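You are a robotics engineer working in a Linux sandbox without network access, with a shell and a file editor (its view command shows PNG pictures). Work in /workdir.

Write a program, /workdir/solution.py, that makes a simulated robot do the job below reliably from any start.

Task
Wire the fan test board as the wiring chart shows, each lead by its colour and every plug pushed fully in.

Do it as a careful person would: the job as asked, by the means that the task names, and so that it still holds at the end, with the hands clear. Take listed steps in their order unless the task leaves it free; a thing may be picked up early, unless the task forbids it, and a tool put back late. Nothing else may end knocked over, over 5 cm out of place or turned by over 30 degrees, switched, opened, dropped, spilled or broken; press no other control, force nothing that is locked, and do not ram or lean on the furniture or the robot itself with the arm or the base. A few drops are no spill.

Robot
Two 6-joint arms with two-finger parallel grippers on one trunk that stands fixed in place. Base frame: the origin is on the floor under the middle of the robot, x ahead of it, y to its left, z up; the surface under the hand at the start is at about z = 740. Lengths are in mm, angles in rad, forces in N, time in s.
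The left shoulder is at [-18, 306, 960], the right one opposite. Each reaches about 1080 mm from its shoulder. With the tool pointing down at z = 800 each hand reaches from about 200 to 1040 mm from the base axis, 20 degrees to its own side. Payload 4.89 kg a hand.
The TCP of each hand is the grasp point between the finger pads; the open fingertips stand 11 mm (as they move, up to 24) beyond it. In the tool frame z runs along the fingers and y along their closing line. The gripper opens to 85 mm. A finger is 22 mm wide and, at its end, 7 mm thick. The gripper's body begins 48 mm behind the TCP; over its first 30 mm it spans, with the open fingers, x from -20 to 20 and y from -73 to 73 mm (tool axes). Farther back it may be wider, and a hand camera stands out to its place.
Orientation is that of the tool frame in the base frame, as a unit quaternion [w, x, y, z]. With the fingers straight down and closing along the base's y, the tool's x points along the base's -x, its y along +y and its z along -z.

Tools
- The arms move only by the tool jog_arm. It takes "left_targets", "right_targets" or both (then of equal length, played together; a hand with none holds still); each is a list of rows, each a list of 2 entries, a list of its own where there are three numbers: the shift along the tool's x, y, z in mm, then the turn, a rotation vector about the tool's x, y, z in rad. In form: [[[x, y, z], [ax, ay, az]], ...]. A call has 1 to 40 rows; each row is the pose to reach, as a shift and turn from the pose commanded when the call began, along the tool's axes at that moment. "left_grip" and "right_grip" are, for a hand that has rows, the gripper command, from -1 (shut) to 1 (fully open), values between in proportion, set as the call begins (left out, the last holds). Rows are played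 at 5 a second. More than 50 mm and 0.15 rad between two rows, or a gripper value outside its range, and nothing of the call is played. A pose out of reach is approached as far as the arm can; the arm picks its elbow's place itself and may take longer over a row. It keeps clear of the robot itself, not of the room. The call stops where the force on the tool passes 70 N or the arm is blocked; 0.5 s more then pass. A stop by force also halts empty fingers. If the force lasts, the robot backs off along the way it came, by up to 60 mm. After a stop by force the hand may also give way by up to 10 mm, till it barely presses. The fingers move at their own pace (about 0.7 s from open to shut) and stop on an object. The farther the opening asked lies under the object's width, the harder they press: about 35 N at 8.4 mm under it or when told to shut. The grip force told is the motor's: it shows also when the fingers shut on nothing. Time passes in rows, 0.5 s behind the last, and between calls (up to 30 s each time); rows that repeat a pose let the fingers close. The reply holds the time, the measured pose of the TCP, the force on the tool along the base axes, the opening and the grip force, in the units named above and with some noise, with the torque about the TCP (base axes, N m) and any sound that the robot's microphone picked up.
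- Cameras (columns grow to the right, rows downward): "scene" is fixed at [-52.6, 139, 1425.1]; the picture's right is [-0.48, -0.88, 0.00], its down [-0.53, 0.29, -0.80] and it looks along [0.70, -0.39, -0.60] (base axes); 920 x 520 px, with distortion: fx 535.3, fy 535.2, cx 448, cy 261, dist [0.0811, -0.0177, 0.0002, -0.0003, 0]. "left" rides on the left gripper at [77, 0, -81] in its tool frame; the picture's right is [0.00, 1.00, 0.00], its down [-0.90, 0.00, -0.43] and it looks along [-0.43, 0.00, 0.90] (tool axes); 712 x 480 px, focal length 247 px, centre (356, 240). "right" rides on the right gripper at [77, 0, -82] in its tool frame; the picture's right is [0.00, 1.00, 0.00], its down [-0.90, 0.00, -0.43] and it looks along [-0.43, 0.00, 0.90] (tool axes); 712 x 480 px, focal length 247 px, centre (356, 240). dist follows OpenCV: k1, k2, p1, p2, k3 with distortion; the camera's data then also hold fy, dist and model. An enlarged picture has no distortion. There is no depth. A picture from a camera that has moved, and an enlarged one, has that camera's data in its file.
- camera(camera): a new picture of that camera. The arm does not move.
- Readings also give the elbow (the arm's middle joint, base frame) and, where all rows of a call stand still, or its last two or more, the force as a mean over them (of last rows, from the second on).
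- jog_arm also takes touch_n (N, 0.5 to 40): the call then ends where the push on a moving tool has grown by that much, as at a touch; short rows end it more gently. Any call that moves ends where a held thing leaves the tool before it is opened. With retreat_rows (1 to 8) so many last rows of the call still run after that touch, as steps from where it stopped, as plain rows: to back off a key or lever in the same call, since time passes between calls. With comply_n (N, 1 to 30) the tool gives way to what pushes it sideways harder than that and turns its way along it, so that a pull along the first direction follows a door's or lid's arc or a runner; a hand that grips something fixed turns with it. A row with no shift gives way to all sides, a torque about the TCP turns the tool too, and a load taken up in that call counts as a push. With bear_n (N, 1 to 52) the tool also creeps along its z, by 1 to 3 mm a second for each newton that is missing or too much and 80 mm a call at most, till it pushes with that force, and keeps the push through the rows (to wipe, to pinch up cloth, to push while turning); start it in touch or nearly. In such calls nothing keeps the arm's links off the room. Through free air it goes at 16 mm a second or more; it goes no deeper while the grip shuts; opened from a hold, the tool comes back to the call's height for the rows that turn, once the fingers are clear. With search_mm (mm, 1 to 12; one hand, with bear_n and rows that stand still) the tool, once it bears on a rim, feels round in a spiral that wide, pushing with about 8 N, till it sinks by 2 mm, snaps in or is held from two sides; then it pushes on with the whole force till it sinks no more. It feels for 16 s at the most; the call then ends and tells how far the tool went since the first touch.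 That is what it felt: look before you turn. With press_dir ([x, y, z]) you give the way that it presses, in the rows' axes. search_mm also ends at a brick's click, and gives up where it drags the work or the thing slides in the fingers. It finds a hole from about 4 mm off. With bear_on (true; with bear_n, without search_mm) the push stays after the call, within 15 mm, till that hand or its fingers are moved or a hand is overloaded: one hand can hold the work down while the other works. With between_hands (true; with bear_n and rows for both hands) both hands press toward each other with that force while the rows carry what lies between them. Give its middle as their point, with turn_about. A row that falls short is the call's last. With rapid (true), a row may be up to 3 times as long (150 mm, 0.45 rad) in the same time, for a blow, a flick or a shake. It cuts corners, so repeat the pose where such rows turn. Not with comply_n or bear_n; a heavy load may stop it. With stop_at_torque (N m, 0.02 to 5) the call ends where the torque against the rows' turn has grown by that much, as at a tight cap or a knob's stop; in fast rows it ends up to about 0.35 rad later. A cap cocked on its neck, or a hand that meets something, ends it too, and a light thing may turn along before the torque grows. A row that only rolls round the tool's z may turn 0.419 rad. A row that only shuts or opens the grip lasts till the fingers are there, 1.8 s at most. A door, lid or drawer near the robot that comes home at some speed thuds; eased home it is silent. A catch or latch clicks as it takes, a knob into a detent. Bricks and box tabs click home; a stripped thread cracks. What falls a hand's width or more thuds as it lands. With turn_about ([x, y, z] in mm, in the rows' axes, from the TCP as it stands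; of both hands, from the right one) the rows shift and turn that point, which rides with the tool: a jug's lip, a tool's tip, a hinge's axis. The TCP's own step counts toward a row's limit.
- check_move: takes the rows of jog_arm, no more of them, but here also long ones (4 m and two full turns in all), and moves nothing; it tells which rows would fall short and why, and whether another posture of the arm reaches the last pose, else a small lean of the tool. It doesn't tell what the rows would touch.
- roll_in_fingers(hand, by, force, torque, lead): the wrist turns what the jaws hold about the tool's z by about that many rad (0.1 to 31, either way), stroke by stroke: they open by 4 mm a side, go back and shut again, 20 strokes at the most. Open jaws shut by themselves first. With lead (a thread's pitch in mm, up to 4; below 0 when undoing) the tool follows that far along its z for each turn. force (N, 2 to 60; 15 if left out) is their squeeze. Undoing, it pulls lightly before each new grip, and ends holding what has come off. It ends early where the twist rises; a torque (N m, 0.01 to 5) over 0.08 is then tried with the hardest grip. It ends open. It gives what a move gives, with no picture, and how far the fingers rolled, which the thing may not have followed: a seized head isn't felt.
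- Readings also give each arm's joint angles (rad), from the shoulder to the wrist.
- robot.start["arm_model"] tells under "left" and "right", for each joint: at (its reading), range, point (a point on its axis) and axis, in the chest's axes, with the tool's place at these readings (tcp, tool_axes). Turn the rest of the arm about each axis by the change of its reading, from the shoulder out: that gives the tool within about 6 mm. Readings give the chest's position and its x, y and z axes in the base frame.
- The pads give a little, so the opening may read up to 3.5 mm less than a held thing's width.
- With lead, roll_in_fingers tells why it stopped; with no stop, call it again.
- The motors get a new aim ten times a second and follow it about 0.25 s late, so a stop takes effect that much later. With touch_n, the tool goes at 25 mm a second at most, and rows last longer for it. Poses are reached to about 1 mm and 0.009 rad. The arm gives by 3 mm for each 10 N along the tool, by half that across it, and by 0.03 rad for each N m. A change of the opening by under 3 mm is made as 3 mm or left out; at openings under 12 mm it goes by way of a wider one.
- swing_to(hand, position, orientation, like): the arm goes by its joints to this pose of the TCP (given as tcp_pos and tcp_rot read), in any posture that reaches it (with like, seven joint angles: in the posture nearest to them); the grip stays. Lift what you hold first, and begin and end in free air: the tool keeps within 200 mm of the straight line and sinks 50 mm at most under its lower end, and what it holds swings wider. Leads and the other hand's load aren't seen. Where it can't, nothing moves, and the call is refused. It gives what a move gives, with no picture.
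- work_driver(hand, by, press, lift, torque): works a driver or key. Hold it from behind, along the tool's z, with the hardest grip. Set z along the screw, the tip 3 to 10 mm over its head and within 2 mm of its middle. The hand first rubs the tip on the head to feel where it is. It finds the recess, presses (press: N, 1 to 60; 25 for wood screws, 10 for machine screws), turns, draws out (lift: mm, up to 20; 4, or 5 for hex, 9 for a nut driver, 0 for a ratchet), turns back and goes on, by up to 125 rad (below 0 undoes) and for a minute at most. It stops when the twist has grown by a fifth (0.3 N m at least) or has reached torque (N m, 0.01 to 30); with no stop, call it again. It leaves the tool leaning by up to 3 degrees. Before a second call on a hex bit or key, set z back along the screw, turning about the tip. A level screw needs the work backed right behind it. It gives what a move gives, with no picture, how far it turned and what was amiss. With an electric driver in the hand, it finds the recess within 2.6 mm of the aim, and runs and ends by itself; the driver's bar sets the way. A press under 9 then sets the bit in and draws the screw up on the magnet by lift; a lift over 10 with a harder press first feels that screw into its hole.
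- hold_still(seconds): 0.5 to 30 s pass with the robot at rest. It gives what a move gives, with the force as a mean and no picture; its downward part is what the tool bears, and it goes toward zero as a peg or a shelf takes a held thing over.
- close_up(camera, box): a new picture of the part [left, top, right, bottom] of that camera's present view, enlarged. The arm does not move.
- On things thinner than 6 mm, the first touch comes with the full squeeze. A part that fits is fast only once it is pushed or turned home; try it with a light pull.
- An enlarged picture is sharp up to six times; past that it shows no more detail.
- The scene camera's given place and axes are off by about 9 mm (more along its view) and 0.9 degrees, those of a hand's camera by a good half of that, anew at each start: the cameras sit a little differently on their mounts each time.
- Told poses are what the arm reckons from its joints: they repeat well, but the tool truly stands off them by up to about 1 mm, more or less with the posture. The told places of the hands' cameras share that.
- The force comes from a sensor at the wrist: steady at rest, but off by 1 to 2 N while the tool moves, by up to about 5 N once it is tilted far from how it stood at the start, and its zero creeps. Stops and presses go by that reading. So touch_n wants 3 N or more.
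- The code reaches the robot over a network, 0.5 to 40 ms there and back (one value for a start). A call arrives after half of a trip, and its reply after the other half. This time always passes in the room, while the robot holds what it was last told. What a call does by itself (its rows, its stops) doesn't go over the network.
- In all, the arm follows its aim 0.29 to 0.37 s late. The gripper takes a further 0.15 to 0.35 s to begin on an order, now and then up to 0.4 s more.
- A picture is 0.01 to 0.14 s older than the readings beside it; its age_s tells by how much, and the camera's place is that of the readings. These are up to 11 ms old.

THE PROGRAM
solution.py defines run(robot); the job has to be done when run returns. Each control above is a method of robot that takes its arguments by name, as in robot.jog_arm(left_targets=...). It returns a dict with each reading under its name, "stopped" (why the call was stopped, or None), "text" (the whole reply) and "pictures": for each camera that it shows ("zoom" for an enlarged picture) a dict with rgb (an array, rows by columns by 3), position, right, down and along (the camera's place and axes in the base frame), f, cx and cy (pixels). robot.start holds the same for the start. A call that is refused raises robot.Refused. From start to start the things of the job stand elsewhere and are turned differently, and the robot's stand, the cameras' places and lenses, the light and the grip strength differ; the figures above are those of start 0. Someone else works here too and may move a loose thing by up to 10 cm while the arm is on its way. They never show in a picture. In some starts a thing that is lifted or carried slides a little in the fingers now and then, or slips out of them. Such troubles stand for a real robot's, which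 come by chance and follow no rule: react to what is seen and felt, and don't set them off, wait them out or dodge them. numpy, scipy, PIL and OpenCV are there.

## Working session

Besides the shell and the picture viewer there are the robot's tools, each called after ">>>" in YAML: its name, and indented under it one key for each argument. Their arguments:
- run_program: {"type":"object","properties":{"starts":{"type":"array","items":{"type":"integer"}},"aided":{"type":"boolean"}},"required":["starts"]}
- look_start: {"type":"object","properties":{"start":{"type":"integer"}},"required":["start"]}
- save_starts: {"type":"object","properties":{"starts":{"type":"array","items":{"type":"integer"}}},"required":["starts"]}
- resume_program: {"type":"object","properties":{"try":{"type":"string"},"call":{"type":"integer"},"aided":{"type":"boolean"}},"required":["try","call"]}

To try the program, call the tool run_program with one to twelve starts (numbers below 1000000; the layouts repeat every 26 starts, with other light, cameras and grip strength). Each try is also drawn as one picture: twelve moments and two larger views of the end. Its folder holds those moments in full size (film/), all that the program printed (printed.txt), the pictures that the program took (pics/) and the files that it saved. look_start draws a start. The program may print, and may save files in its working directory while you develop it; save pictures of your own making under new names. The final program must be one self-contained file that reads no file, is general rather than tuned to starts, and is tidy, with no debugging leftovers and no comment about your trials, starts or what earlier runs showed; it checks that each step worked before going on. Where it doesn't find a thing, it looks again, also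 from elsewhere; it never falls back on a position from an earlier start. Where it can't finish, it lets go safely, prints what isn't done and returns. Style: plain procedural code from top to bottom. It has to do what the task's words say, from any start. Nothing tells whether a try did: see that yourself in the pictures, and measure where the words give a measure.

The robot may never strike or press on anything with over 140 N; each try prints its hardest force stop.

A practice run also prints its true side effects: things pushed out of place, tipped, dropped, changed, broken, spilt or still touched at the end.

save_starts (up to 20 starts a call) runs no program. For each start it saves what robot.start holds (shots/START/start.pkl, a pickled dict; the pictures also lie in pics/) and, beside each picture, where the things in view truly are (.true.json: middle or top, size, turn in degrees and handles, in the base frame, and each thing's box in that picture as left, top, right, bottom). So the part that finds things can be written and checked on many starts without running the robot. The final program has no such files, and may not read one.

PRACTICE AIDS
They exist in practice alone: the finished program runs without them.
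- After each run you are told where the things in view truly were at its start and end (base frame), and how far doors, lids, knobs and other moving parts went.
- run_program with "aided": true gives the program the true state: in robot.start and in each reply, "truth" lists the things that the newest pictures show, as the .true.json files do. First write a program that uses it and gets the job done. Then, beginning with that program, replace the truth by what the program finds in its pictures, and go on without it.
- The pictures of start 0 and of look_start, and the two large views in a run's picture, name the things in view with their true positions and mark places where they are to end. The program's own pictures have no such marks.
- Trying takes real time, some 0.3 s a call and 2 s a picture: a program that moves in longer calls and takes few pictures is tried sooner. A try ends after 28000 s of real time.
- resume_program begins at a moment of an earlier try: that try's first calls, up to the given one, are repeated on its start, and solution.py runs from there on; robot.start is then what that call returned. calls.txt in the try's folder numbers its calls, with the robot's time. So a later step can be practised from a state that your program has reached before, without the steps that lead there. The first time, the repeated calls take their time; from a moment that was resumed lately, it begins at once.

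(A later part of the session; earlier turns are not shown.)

>>> run_program:
  starts: [133,134,135,136,137,138,139,140,141,142,143,144]

```text
start 133: the program ran to its end; ended at 740 s after 370 calls; force stops 0; side effects: none; picture: runs/050_start133/film.png
truly, at the start (base frame, mm): brown test lead middle [781.0, -163.0, 743.0]; brown test plug middle [735.0, -276.0, 746.0], turned 148.0 degrees; brown test plug middle [697.0, -247.0, 746.0], turned 145.0 degrees; blue test lead middle [372.0, -146.0, 744.0]; blue test plug middle [460.0, -230.0, 746.0], turned -146.0 degrees; blue test plug middle [420.0, -258.0, 746.0], turned -146.0 degrees; white test lead middle [985.0, -198.0, 743.0]; white test plug middle [967.0, -318.0, 746.0], turned 160.0 degrees; white test plug middle [922.0, -301.0, 746.0], turned 160.0 degrees; yellow test lead middle [591.0, -125.0, 743.0]; yellow test plug middle [648.0, -236.0, 746.0], turned -168.0 degrees; yellow test plug middle [597.0, -241.0, 746.0], turned -159.0 degrees; red test lead middle [845.0, -115.0, 744.0]; red test plug middle [888.0, -229.0, 746.0], turned -173.0 degrees; red test plug middle [840.0, -235.0, 746.0], turned -171.0 degrees; green test lead middle [531.0, -155.0, 744.0]
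truly, at the end (base frame, mm): brown test lead middle [753.0, -249.0, 765.0]; brown test plug middle [782.0, -364.0, 792.0], turned -180.0 degrees; brown test plug middle [726.0, -364.0, 792.0], turned 180.0 degrees; blue test lead middle [668.0, -248.0, 768.0]; blue test plug middle [692.0, -363.0, 792.0], turned -180.0 degrees; blue test plug middle [636.0, -363.0, 792.0], turned 180.0 degrees; white test lead middle [709.0, -306.0, 790.0]; white test plug middle [883.0, -364.0, 792.0], turned -178.0 degrees; white test plug middle [534.0, -363.0, 792.0], turned 179.0 degrees; yellow test lead middle [706.0, -274.0, 774.0]; yellow test plug middle [850.0, -364.0, 792.0], turned -179.0 degrees; yellow test plug middle [568.0, -363.0, 792.0], turned 180.0 degrees; red test lead middle [710.0, -258.0, 774.0]; red test plug middle [816.0, -364.0, 792.0], turned -180.0 degrees; red test plug middle [602.0, -364.0, 792.0], turned 180.0 degrees; green test lead middle [439.0, -250.0, 771.0]
All 14 plugs are seated.

start 134: the program ran to its end; ended at 718 s after 352 calls; force stops 0; side effects: none; picture: runs/050_start134/film.png
truly, at the start (base frame, mm): brown test lead middle [669.0, -151.0, 743.0]; brown test plug middle [739.0, -247.0, 746.0], turned -163.0 degrees; brown test plug middle [695.0, -270.0, 746.0], turned -153.0 degrees; blue test lead middle [393.0, -184.0, 743.0]; blue test plug middle [437.0, -296.0, 746.0], turned -170.0 degrees; blue test plug middle [390.0, -304.0, 746.0], turned -170.0 degrees; white test lead middle [994.0, -113.0, 743.0]; white test plug middle [987.0, -233.0, 746.0], turned 166.0 degrees; white test plug middle [945.0, -222.0, 746.0], turned 163.0 degrees; yellow test lead middle [643.0, -128.0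, 746.0]; yellow test plug middle [635.0, -249.0, 746.0], turned 163.0 degrees; yellow test plug middle [586.0, -234.0, 746.0], turned 166.0 degrees; red test lead middle [897.0, -216.0, 743.0]; red test plug middle [851.0, -329.0, 746.0], turned 147.0 degrees; red test plug middle [811.0, -302.0, 746.0], turned 146.0 degrees; green test lead middle [586.0, -207.0, 743.0]
truly, at the end (base frame, mm): brown test lead middle [749.0, -249.0, 766.0]; brown test plug middle [782.0, -364.0, 792.0], turned -180.0 degrees; brown test plug middle [726.0, -364.0, 792.0], turned -180.0 degrees; blue test lead middle [660.0, -250.0, 765.0]; blue test plug middle [692.0, -363.0, 792.0], turned 180.0 degrees; blue test plug middle [636.0, -364.0, 792.0], turned 180.0 degrees; white test lead middle [709.0, -307.0, 790.0]; white test plug middle [884.0, -363.0, 792.0], turned -179.0 degrees; white test plug middle [534.0, -364.0, 792.0], turned 179.0 degrees; yellow test lead middle [706.0, -274.0, 774.0]; yellow test plug middle [850.0, -364.0, 792.0], turned -179.0 degrees; yellow test plug middle [568.0, -363.0, 792.0], turned 180.0 degrees; red test lead middle [712.0, -261.0, 767.0]; red test plug middle [816.0, -364.0, 792.0], turned -180.0 degrees; red test plug middle [602.0, -363.0, 792.0], turned 179.0 degrees; green test lead middle [441.0, -251.0, 766.0]
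All 14 plugs are seated.

start 135: the program ran to its end; ended at 971 s after 455 calls; force stops 0; side effects: none; picture: runs/050_start135/film.png
truly, at the start (base frame, mm): brown test lead middle [737.0, -138.0, 743.0]; brown test plug middle [817.0, -228.0, 746.0], turned -150.0 degrees; brown test plug middle [775.0, -252.0, 746.0], turned -150.0 degrees; blue test lead middle [435.0, -135.0, 745.0]; blue test plug middle [491.0, -237.0, 746.0], turned -158.0 degrees; blue test plug middle [446.0, -255.0, 746.0], turned -158.0 degrees; white test lead middle [1027.0, -120.0, 743.0]; white test plug middle [1019.0, -240.0, 746.0], turned 165.0 degrees; white test plug middle [973.0, -228.0, 746.0], turned 165.0 degrees; yellow test lead middle [606.0, -96.0, 744.0]; yellow test plug middle [692.0, -186.0, 746.0], turned -149.0 degrees; yellow test plug middle [651.0, -202.0, 746.0], turned -145.0 degrees; red test lead middle [843.0, -146.0, 743.0]; red test plug middle [914.0, -245.0, 746.0], turned -156.0 degrees; red test plug middle [870.0, -264.0, 746.0], turned -156.0 degrees; green test lead middle [529.0, -96.0, 744.0]
truly, at the end (base frame, mm): brown test lead middle [800.0, -201.0, 763.0]; brown test plug middle [832.0, -313.0, 792.0], turned -180.0 degrees; brown test plug middle [776.0, -313.0, 792.0], turned -180.0 degrees; blue test lead middle [742.0, -206.0, 763.0]; blue test plug middle [742.0, -313.0, 792.0], turned 180.0 degrees; blue test plug middle [686.0, -313.0, 792.0], turned 180.0 degrees; white test lead middle [759.0, -255.0, 786.0]; white test plug middle [933.0, -312.0, 792.0], turned -179.0 degrees; white test plug middle [584.0, -313.0, 792.0], turned 179.0 degrees; yellow test lead middle [735.0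, -241.0, 776.0]; yellow test plug middle [900.0, -312.0, 792.0], turned -180.0 degrees; yellow test plug middle [618.0, -313.0, 792.0], turned 180.0 degrees; red test lead middle [758.0, -208.0, 774.0]; red test plug middle [866.0, -313.0, 792.0], turned -179.0 degrees; red test plug middle [652.0, -313.0, 792.0], turned 180.0 degrees; green test lead middle [547.0, -237.0, 778.0]
All 14 plugs are seated.

start 136: the program ran to its end; ended at 667 s after 332 calls; force stops 0; side effects: none; picture: runs/050_start136/film.png
truly, at the start (base frame, mm): brown test lead middle [665.0, 572.0, 743.0]; brown test plug middle [771.0, 512.0, 746.0], turned -131.0 degrees; brown test plug middle [739.0, 476.0, 746.0], turned -131.0 degrees; blue test lead middle [394.0, 380.0, 743.0]; blue test plug middle [510.0, 346.0, 746.0], turned -118.0 degrees; blue test plug middle [488.0, 303.0, 746.0], turned -118.0 degrees; white test lead middle [931.0, 710.0, 743.0]; white test plug middle [1011.0, 619.0, 746.0], turned -150.0 degrees; white test plug middle [969.0, 595.0, 746.0], turned -150.0 degrees; yellow test lead middle [620.0, 496.0, 743.0]; yellow test plug middle [713.0, 420.0, 746.0], turned -141.0 degrees; yellow test plug middle [676.0, 389.0, 746.0], turned -141.0 degrees; red test lead middle [725.0, 672.0, 743.0]; red test plug middle [826.0, 605.0, 746.0], turned -135.0 degrees; red test plug middle [792.0, 571.0, 746.0], turned -135.0 degrees; green test lead middle [501.0, 466.0, 743.0]
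truly, at the end (base frame, mm): brown test lead middle [744.0, 533.0, 766.0]; brown test plug middle [845.0, 473.0, 792.0], turned -135.0 degrees; brown test plug middle [806.0, 433.0, 792.0], turned -135.0 degrees; blue test lead middle [683.0, 473.0, 767.0]; blue test plug middle [782.0, 409.0, 792.0], turned -135.0 degrees; blue test plug middle [742.0, 370.0, 792.0], turned -135.0 degrees; white test lead middle [753.0, 461.0, 790.0]; white test plug middle [917.0, 545.0, 792.0], turned -134.0 degrees; white test plug middle [670.0, 297.0, 792.0], turned -135.0 degrees; yellow test lead middle [733.0, 482.0, 767.0]; yellow test plug middle [893.0, 521.0, 792.0], turned -135.0 degrees; yellow test plug middle [694.0, 322.0, 792.0], turned -136.0 degrees; red test lead middle [719.0, 495.0, 773.0]; red test plug middle [869.0, 497.0, 792.0], turned -135.0 degrees; red test plug middle [718.0, 346.0, 792.0], turned -135.0 degrees; green test lead middle [521.0, 309.0, 770.0]
All 14 plugs are seated.

start 137: the program ran to its end; ended at 1067 s after 508 calls; force stops 0; side effects: none; picture: runs/050_start137/film.png
truly, at the start (base frame, mm): brown test lead middle [806.0, -79.0, 743.0]; brown test plug middle [798.0, -199.0, 746.0], turned 165.0 degrees; brown test plug middle [751.0, -186.0, 746.0], turned 165.0 degrees; blue test lead middle [446.0, -20.0, 743.0]; blue test plug middle [497.0, -130.0, 746.0], turned -167.0 degrees; blue test plug middle [450.0, -141.0, 746.0], turned -167.0 degrees; white test lead middle [984.0, -18.0, 744.0]; white test plug middle [1029.0, -135.0, 746.0], turned -168.0 degrees; white test plug middle [988.0, -131.0, 746.0], turned -163.0 degrees; yellow test lead middle [701.0, -78.0, 743.0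]; yellow test plug middle [706.0, -199.0, 746.0], turned 171.0 degrees; yellow test plug middle [658.0, -191.0, 746.0], turned 171.0 degrees; red test lead middle [927.0, -55.0, 744.0]; red test plug middle [927.0, -173.0, 746.0], turned 172.0 degrees; red test plug middle [885.0, -170.0, 746.0], turned 167.0 degrees; green test lead middle [536.0, -95.0, 743.0]
truly, at the end (base frame, mm): brown test lead middle [792.0, -150.0, 765.0]; brown test plug middle [832.0, -264.0, 792.0], turned -180.0 degrees; brown test plug middle [776.0, -264.0, 792.0], turned -180.0 degrees; blue test lead middle [711.0, -148.0, 768.0]; blue test plug middle [742.0, -263.0, 792.0], turned -180.0 degrees; blue test plug middle [686.0, -264.0, 792.0], turned 180.0 degrees; white test lead middle [757.0, -204.0, 789.0]; white test plug middle [933.0, -263.0, 792.0], turned 180.0 degrees; white test plug middle [584.0, -263.0, 792.0], turned 179.0 degrees; yellow test lead middle [760.0, -174.0, 774.0]; yellow test plug middle [900.0, -264.0, 792.0], turned -179.0 degrees; yellow test plug middle [618.0, -263.0, 792.0], turned 179.0 degrees; red test lead middle [756.0, -158.0, 774.0]; red test plug middle [866.0, -264.0, 792.0], turned -179.0 degrees; red test plug middle [652.0, -263.0, 792.0], turned 180.0 degrees; green test lead middle [501.0, -152.0, 767.0]
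All 14 plugs are seated.

start 138: the program ran to its end; ended at 798 s after 388 calls; force stops 0; side effects: none; picture: runs/050_start138/film.png
truly, at the start (base frame, mm): brown test lead middle [750.0, -88.0, 743.0]; brown test plug middle [795.0, -200.0, 746.0], turned -170.0 degrees; brown test plug middle [747.0, -208.0, 746.0], turned -170.0 degrees; blue test lead middle [491.0, -51.0, 743.0]; blue test plug middle [525.0, -167.0, 746.0], turned -175.0 degrees; blue test plug middle [477.0, -171.0, 746.0], turned -175.0 degrees; white test lead middle [930.0, 49.0, 742.0]; white test plug middle [988.0, -57.0, 746.0], turned -163.0 degrees; white test plug middle [942.0, -71.0, 746.0], turned -163.0 degrees; yellow test lead middle [650.0, -23.0, 744.0]; yellow test plug middle [697.0, -142.0, 746.0], turned -165.0 degrees; yellow test plug middle [649.0, -136.0, 746.0], turned -166.0 degrees; red test lead middle [919.0, -95.0, 743.0]; red test plug middle [943.0, -217.0, 746.0], turned 158.0 degrees; red test plug middle [899.0, -199.0, 746.0], turned 158.0 degrees; green test lead middle [578.0, -2.0, 744.0]
truly, at the end (base frame, mm): brown test lead middle [796.0, -149.0, 766.0]; brown test plug middle [832.0, -263.0, 792.0], turned -180.0 degrees; brown test plug middle [776.0, -263.0, 792.0], turned 180.0 degrees; blue test lead middle [709.0, -148.0, 767.0]; blue test plug middle [742.0, -263.0, 792.0], turned -180.0 degrees; blue test plug middle [686.0, -263.0, 792.0], turned -180.0 degrees; white test lead middle [758.0, -208.0, 792.0]; white test plug middle [934.0, -263.0, 792.0], turned -179.0 degrees; white test plug middle [584.0, -263.0, 792.0], turned 180.0 degrees; yellow test lead middle [749.0, -180.0,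 774.0]; yellow test plug middle [900.0, -263.0, 792.0], turned -179.0 degrees; yellow test plug middle [618.0, -263.0, 792.0], turned -179.0 degrees; red test lead middle [752.0, -161.0, 770.0]; red test plug middle [866.0, -263.0, 792.0], turned -180.0 degrees; red test plug middle [652.0, -263.0, 792.0], turned 180.0 degrees; green test lead middle [541.0, -184.0, 776.0]
All 14 plugs are seated.

start 139: the program ran to its end; ended at 771 s after 371 calls; force stops 0; side effects: none; picture: runs/050_start139/film.png
truly, at the start (base frame, mm): brown test lead middle [776.0, -163.0, 743.0]; brown test plug middle [737.0, -277.0, 746.0], turned 150.0 degrees; brown test plug middle [695.0, -253.0, 746.0], turned 149.0 degrees; blue test lead middle [480.0, -209.0, 743.0]; blue test plug middle [449.0, -326.0, 746.0], turned 153.0 degrees; blue test plug middle [406.0, -305.0, 746.0], turned 153.0 degrees; white test lead middle [883.0, -215.0, 743.0]; white test plug middle [955.0, -312.0, 746.0], turned -155.0 degrees; white test plug middle [912.0, -333.0, 746.0], turned -155.0 degrees; yellow test lead middle [629.0, -119.0, 744.0]; yellow test plug middle [641.0, -242.0, 746.0], turned 172.0 degrees; yellow test plug middle [572.0, -229.0, 746.0], turned 165.0 degrees; red test lead middle [770.0, -125.0, 745.0]; red test plug middle [830.0, -231.0, 746.0], turned -163.0 degrees; red test plug middle [783.0, -246.0, 746.0], turned -163.0 degrees; green test lead middle [576.0, -210.0, 743.0]
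truly, at the end (base frame, mm): brown test lead middle [757.0, -249.0, 766.0]; brown test plug middle [782.0, -364.0, 792.0], turned 180.0 degrees; brown test plug middle [726.0, -363.0, 792.0], turned 180.0 degrees; blue test lead middle [605.0, -313.0, 783.0]; blue test plug middle [692.0, -364.0, 792.0], turned -179.0 degrees; blue test plug middle [636.0, -363.0, 792.0], turned 180.0 degrees; white test lead middle [708.0, -307.0, 791.0]; white test plug middle [884.0, -364.0, 792.0], turned -179.0 degrees; white test plug middle [534.0, -363.0, 792.0], turned 180.0 degrees; yellow test lead middle [709.0, -273.0, 777.0]; yellow test plug middle [850.0, -363.0, 792.0], turned -179.0 degrees; yellow test plug middle [568.0, -363.0, 792.0], turned 179.0 degrees; red test lead middle [709.0, -260.0, 767.0]; red test plug middle [816.0, -364.0, 792.0], turned -179.0 degrees; red test plug middle [602.0, -363.0, 792.0], turned 180.0 degrees; green test lead middle [446.0, -252.0, 765.0]
All 14 plugs are seated.

start 140: the program ran to its end; ended at 946 s after 479 calls; force stops 1, the hardest at 86 N; side effects: none; picture: runs/050_start140/film.png
truly, at the start (base frame, mm): brown test lead middle [775.0, -19.0, 744.0]; brown test plug middle [783.0, -140.0, 746.0], turned 172.0 degrees; brown test plug middle [736.0, -133.0, 746.0], turned 172.0 degrees; blue test lead middle [477.0, -83.0, 743.0]; blue test plug middle [530.0, -192.0, 746.0], turned -166.0 degrees; blue test plug middle [483.0, -204.0, 746.0], turned -166.0 degrees; white test lead middle [1035.0, -126.0, 743.0]; white test plug middle [1076.0, -239.0, 746.0], turned -172.0 degrees; white test plug middle [1028.0, -246.0, 746.0], turned -172.0 degrees; yellow test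 lead middle [730.0, -92.0, 743.0]; yellow test plug middle [734.0, -213.0, 746.0], turned 171.0 degrees; yellow test plug middle [687.0, -205.0, 746.0], turned 171.0 degrees; red test lead middle [875.0, 6.0, 742.0]; red test plug middle [886.0, -114.0, 746.0], turned 174.0 degrees; red test plug middle [838.0, -109.0, 746.0], turned 174.0 degrees; green test lead middle [620.0, -153.0, 743.0]
truly, at the end (base frame, mm): brown test lead middle [854.0, -199.0, 765.0]; brown test plug middle [882.0, -313.0, 792.0], turned -180.0 degrees; brown test plug middle [826.0, -313.0, 792.0], turned 180.0 degrees; blue test lead middle [712.0, -226.0, 781.0]; blue test plug middle [792.0, -313.0, 792.0], turned -180.0 degrees; blue test plug middle [736.0, -313.0, 792.0], turned -180.0 degrees; white test lead middle [808.0, -255.0, 788.0]; white test plug middle [984.0, -313.0, 792.0], turned -179.0 degrees; white test plug middle [634.0, -313.0, 792.0], turned 179.0 degrees; yellow test lead middle [809.0, -226.0, 769.0]; yellow test plug middle [950.0, -313.0, 792.0], turned -179.0 degrees; yellow test plug middle [668.0, -313.0, 792.0], turned 179.0 degrees; red test lead middle [811.0, -230.0, 781.0]; red test plug middle [916.0, -313.0, 792.0], turned 180.0 degrees; red test plug middle [702.0, -313.0, 792.0], turned 180.0 degrees; green test lead middle [539.0, -200.0, 770.0]
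All 14 plugs are seated.

start 141: the program ran to its end; ended at 744 s after 361 calls; force stops 0; side effects: none; picture: runs/050_start141/film.png
truly, at the start (base frame, mm): brown test lead middle [871.0, -152.0, 743.0]; brown test plug middle [878.0, -272.0, 746.0], turned 172.0 degrees; brown test plug middle [831.0, -266.0, 746.0], turned 172.0 degrees; blue test lead middle [526.0, -184.0, 743.0]; blue test plug middle [565.0, -298.0, 746.0], turned -172.0 degrees; blue test plug middle [518.0, -305.0, 746.0], turned -172.0 degrees; white test lead middle [982.0, -90.0, 743.0]; white test plug middle [991.0, -210.0, 746.0], turned 173.0 degrees; white test plug middle [944.0, -204.0, 746.0], turned 173.0 degrees; yellow test lead middle [722.0, -193.0, 743.0]; yellow test plug middle [780.0, -292.0, 746.0], turned -165.0 degrees; yellow test plug middle [738.0, -318.0, 746.0], turned -165.0 degrees; red test lead middle [920.0, -190.0, 746.0]; red test plug middle [967.0, -298.0, 746.0], turned -165.0 degrees; red test plug middle [920.0, -311.0, 746.0], turned -165.0 degrees; green test lead middle [653.0, -152.0, 758.0]
truly, at the end (base frame, mm): brown test lead middle [838.0, -251.0, 766.0]; brown test plug middle [882.0, -364.0, 792.0], turned -180.0 degrees; brown test plug middle [826.0, -363.0, 792.0], turned -180.0 degrees; blue test lead middle [765.0, -248.0, 770.0]; blue test plug middle [792.0, -363.0, 792.0], turned -180.0 degrees; blue test plug middle [736.0, -364.0, 792.0], turned 180.0 degrees; white test lead middle [809.0, -306.0, 791.0]; white test plug middle [983.0, -364.0, 792.0], turned -179.0 degrees; white test plug middle [634.0, -364.0, 792.0], turned 179.0 degrees; yellow test lead middle [809.0, -273.0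, 776.0]; yellow test plug middle [950.0, -364.0, 792.0], turned -179.0 degrees; yellow test plug middle [668.0, -363.0, 792.0], turned 179.0 degrees; red test lead middle [812.0, -259.0, 770.0]; red test plug middle [916.0, -364.0, 792.0], turned -180.0 degrees; red test plug middle [702.0, -364.0, 792.0], turned 180.0 degrees; green test lead middle [537.0, -250.0, 771.0]
A lead slipped from the fingers.
All 14 plugs are seated.

start 142: the program ran to its end; ended at 731 s after 351 calls; force stops 0; side effects: none; picture: runs/050_start142/film.png
truly, at the start (base frame, mm): brown test lead middle [776.0, -211.0, 743.0]; brown test plug middle [733.0, -336.0, 746.0], turned 157.0 degrees; brown test plug middle [701.0, -289.0, 746.0], turned 157.0 degrees; blue test lead middle [378.0, -198.0, 743.0]; blue test plug middle [429.0, -308.0, 746.0], turned -167.0 degrees; blue test plug middle [382.0, -319.0, 746.0], turned -167.0 degrees; white test lead middle [991.0, -321.0, 743.0]; white test plug middle [987.0, -442.0, 746.0], turned 166.0 degrees; white test plug middle [940.0, -431.0, 746.0], turned 166.0 degrees; yellow test lead middle [606.0, -205.0, 743.0]; yellow test plug middle [649.0, -325.0, 746.0], turned -170.0 degrees; yellow test plug middle [607.0, -316.0, 746.0], turned -164.0 degrees; red test lead middle [849.0, -220.0, 756.0]; red test plug middle [877.0, -337.0, 746.0], turned -43.0 degrees; red test plug middle [827.0, -333.0, 746.0], turned -93.0 degrees; green test lead middle [530.0, -240.0, 758.0]
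truly, at the end (base frame, mm): brown test lead middle [751.0, -300.0, 764.0]; brown test plug middle [782.0, -413.0, 792.0], turned -180.0 degrees; brown test plug middle [726.0, -413.0, 792.0], turned -180.0 degrees; blue test lead middle [667.0, -298.0, 768.0]; blue test plug middle [692.0, -413.0, 792.0], turned -180.0 degrees; blue test plug middle [636.0, -413.0, 792.0], turned -180.0 degrees; white test lead middle [709.0, -355.0, 790.0]; white test plug middle [883.0, -413.0, 792.0], turned -179.0 degrees; white test plug middle [534.0, -413.0, 792.0], turned 179.0 degrees; yellow test lead middle [709.0, -327.0, 768.0]; yellow test plug middle [850.0, -413.0, 792.0], turned -179.0 degrees; yellow test plug middle [568.0, -413.0, 792.0], turned 179.0 degrees; red test lead middle [709.0, -309.0, 774.0]; red test plug middle [816.0, -413.0, 792.0], turned -180.0 degrees; red test plug middle [602.0, -413.0, 792.0], turned 163.0 degrees; green test lead middle [437.0, -300.0, 771.0]
All 14 plugs are seated.

start 143: the program ran to its end; ended at 697 s after 340 calls; force stops 0; side effects: none; picture: runs/050_start143/film.png
truly, at the start (base frame, mm): brown test lead middle [847.0, -42.0, 743.0]; brown test plug middle [810.0, -162.0, 746.0], turned 154.0 degrees; brown test plug middle [774.0, -131.0, 746.0], turned 157.0 degrees; blue test lead middle [422.0, -57.0, 743.0]; blue test plug middle [495.0, -153.0, 746.0], turned -155.0 degrees; blue test plug middle [452.0, -174.0, 746.0], turned -155.0 degrees; white test lead middle [970.0, -165.0, 743.0]; white test plug middle [1055.0, -249.0, 746.0], turned -143.0 degrees; white test plug middle [1017.0, -278.0, 746.0], turned -143.0 degrees; yellow test lead middle [717.0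, -65.0, 743.0]; yellow test plug middle [696.0, -184.0, 746.0], turned 159.0 degrees; yellow test plug middle [652.0, -167.0, 746.0], turned 159.0 degrees; red test lead middle [865.0, -42.0, 746.0]; red test plug middle [905.0, -151.0, 746.0], turned -177.0 degrees; red test plug middle [866.0, -167.0, 746.0], turned -171.0 degrees; green test lead middle [537.0, -74.0, 743.0]
truly, at the end (base frame, mm): brown test lead middle [801.0, -150.0, 764.0]; brown test plug middle [832.0, -263.0, 792.0], turned -180.0 degrees; brown test plug middle [776.0, -263.0, 792.0], turned -180.0 degrees; blue test lead middle [712.0, -148.0, 767.0]; blue test plug middle [742.0, -263.0, 792.0], turned -180.0 degrees; blue test plug middle [686.0, -263.0, 792.0], turned 180.0 degrees; white test lead middle [759.0, -207.0, 791.0]; white test plug middle [934.0, -263.0, 792.0], turned -179.0 degrees; white test plug middle [585.0, -263.0, 792.0], turned 179.0 degrees; yellow test lead middle [759.0, -174.0, 773.0]; yellow test plug middle [900.0, -263.0, 792.0], turned -179.0 degrees; yellow test plug middle [618.0, -263.0, 792.0], turned 179.0 degrees; red test lead middle [758.0, -158.0, 773.0]; red test plug middle [866.0, -263.0, 792.0], turned -179.0 degrees; red test plug middle [652.0, -263.0, 792.0], turned 180.0 degrees; green test lead middle [487.0, -150.0, 771.0]
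All 14 plugs are seated.

start 144: the program ran to its end; ended at 710 s after 346 calls; force stops 0; side effects: none; picture: runs/050_start144/film.png
truly, at the start (base frame, mm): brown test lead middle [671.0, 382.0, 743.0]; brown test plug middle [772.0, 315.0, 746.0], turned -135.0 degrees; brown test plug middle [739.0, 281.0, 746.0], turned -135.0 degrees; blue test lead middle [421.0, 232.0, 743.0]; blue test plug middle [538.0, 198.0, 746.0], turned -118.0 degrees; blue test plug middle [515.0, 156.0, 746.0], turned -118.0 degrees; white test lead middle [935.0, 503.0, 743.0]; white test plug middle [989.0, 395.0, 746.0], turned -165.0 degrees; white test plug middle [943.0, 382.0, 746.0], turned -165.0 degrees; yellow test lead middle [617.0, 277.0, 743.0]; yellow test plug middle [711.0, 202.0, 746.0], turned -140.0 degrees; yellow test plug middle [674.0, 171.0, 746.0], turned -140.0 degrees; red test lead middle [792.0, 495.0, 743.0]; red test plug middle [843.0, 385.0, 746.0], turned -167.0 degrees; red test plug middle [796.0, 374.0, 746.0], turned -167.0 degrees; green test lead middle [505.0, 129.0, 744.0]
truly, at the end (base frame, mm): brown test lead middle [735.0, 310.0, 765.0]; brown test plug middle [845.0, 261.0, 792.0], turned -135.0 degrees; brown test plug middle [806.0, 221.0, 792.0], turned -135.0 degrees; blue test lead middle [660.0, 211.0, 769.0]; blue test plug middle [782.0, 197.0, 792.0], turned -135.0 degrees; blue test plug middle [742.0, 157.0, 792.0], turned -135.0 degrees; white test lead middle [754.0, 250.0, 791.0]; white test plug middle [917.0, 333.0, 792.0], turned -135.0 degrees; white test plug middle [670.0, 85.0, 792.0], turned -136.0 degrees; yellow test lead middle [731.0, 272.0, 773.0]; yellow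 test plug middle [893.0, 309.0, 792.0], turned -134.0 degrees; yellow test plug middle [694.0, 109.0, 792.0], turned -136.0 degrees; red test lead middle [718.0, 282.0, 773.0]; red test plug middle [869.0, 285.0, 792.0], turned -134.0 degrees; red test plug middle [718.0, 133.0, 792.0], turned -135.0 degrees; green test lead middle [564.0, 114.0, 769.0]
All 14 plugs are seated.
```

```bash
cd /workdir && python - <<'EOF'
import cv2,glob,numpy as np
def pic(s,k):
    f=sorted(glob.glob(f'runs/050_start{s}/pics/*_zoom.png'),key=lambda p:int(p.split('/')[-1].split('_')[0]))[k]
    return cv2.imread(f)
tiles=[]
for s in range(133,145):
    im=cv2.resize(pic(s,-1)[200:],(480,189),interpolation=cv2.INTER_AREA)
    cv2.putText(im,str(s),(6,24),0,0.8,(0,255,255),2); tiles.append(im)
top=np.vstack([np.hstack(tiles[k:k+3]) for k in range(0,12,3)])
low=[]
for s,k in ((142,-2),(135,-3)):
    im=cv2.resize(pic(s,k),(720,485)); cv2.putText(im,str(s),(6,24),0,0.8,(0,255,255),2); low.append(im)
cv2.imwrite('v/end50.png',np.vstack([top,np.hstack(low)]))
EOF
md5sum solution.py old/solution_050.py runs/050_start144/solution.py; cat runs/050_start*/printed.txt | sort | uniq -c
```

```text
89400f130b0e00c6c98c587aae14ff57  solution.py
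89400f130b0e00c6c98c587aae14ff57  old/solution_050.py
89400f130b0e00c6c98c587aae14ff57  runs/050_start144/solution.py
      1 A lead slipped from the fingers.
     12 All 14 plugs are seated.
```

View /workdir/v/end50.png

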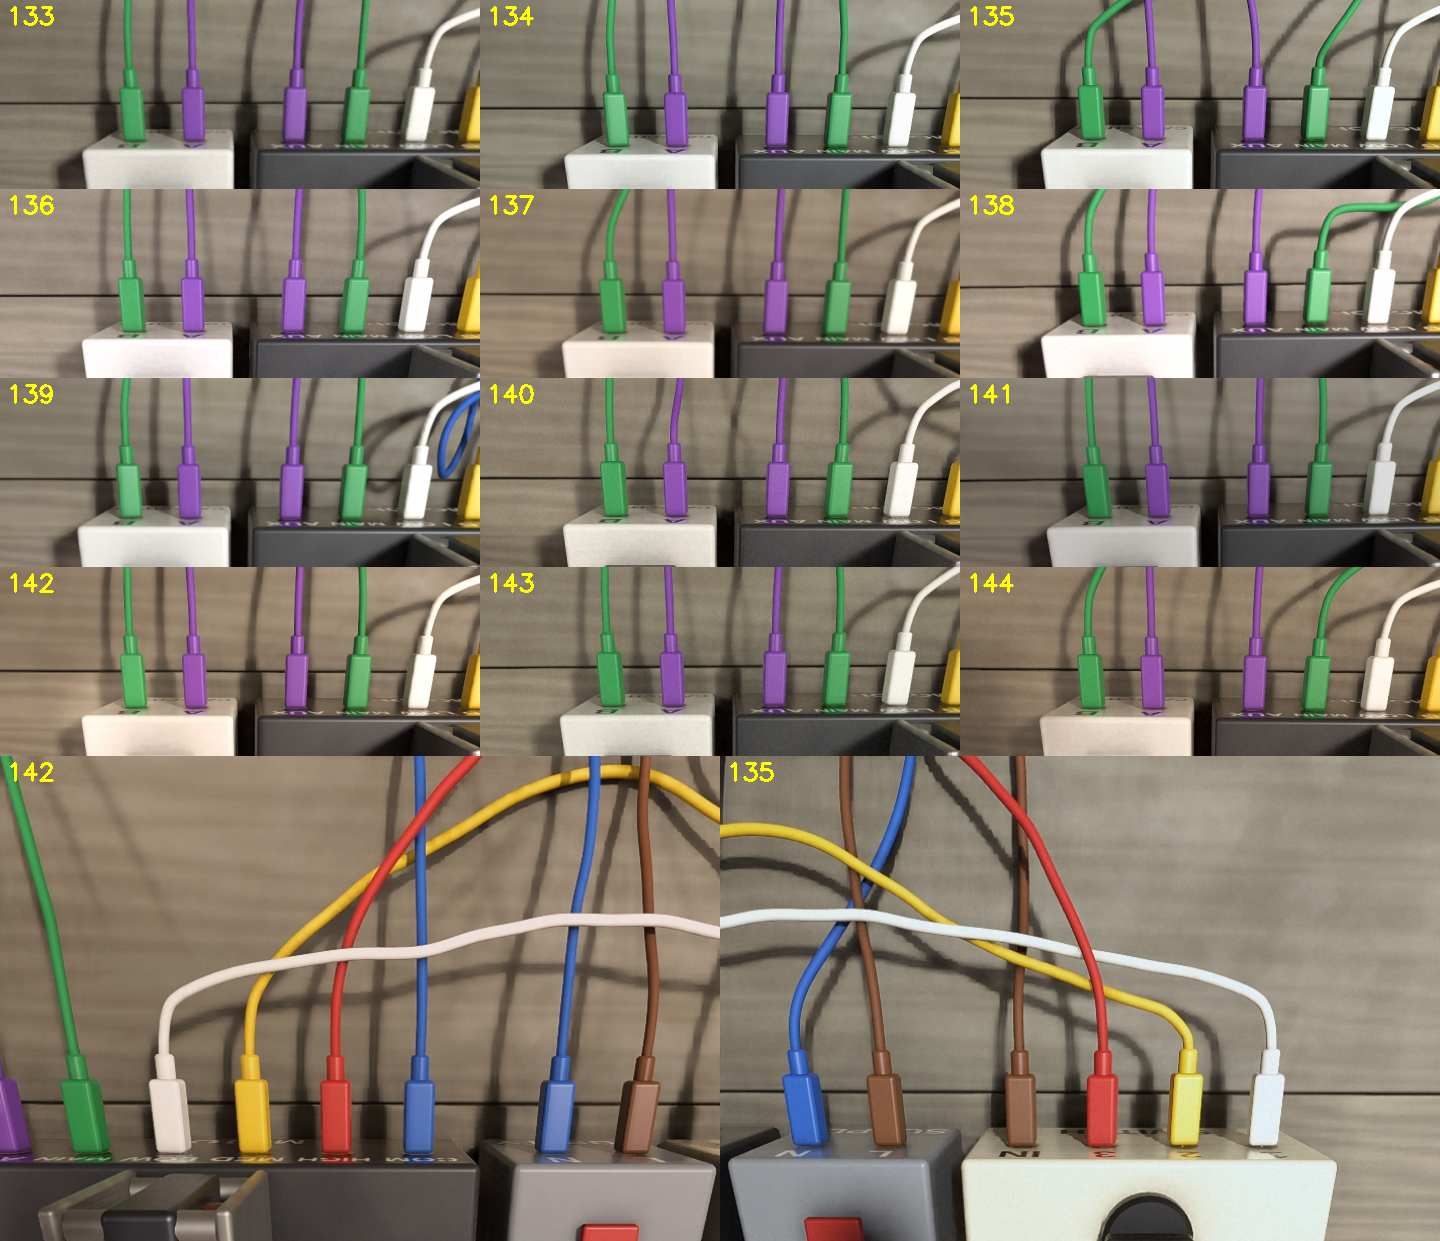

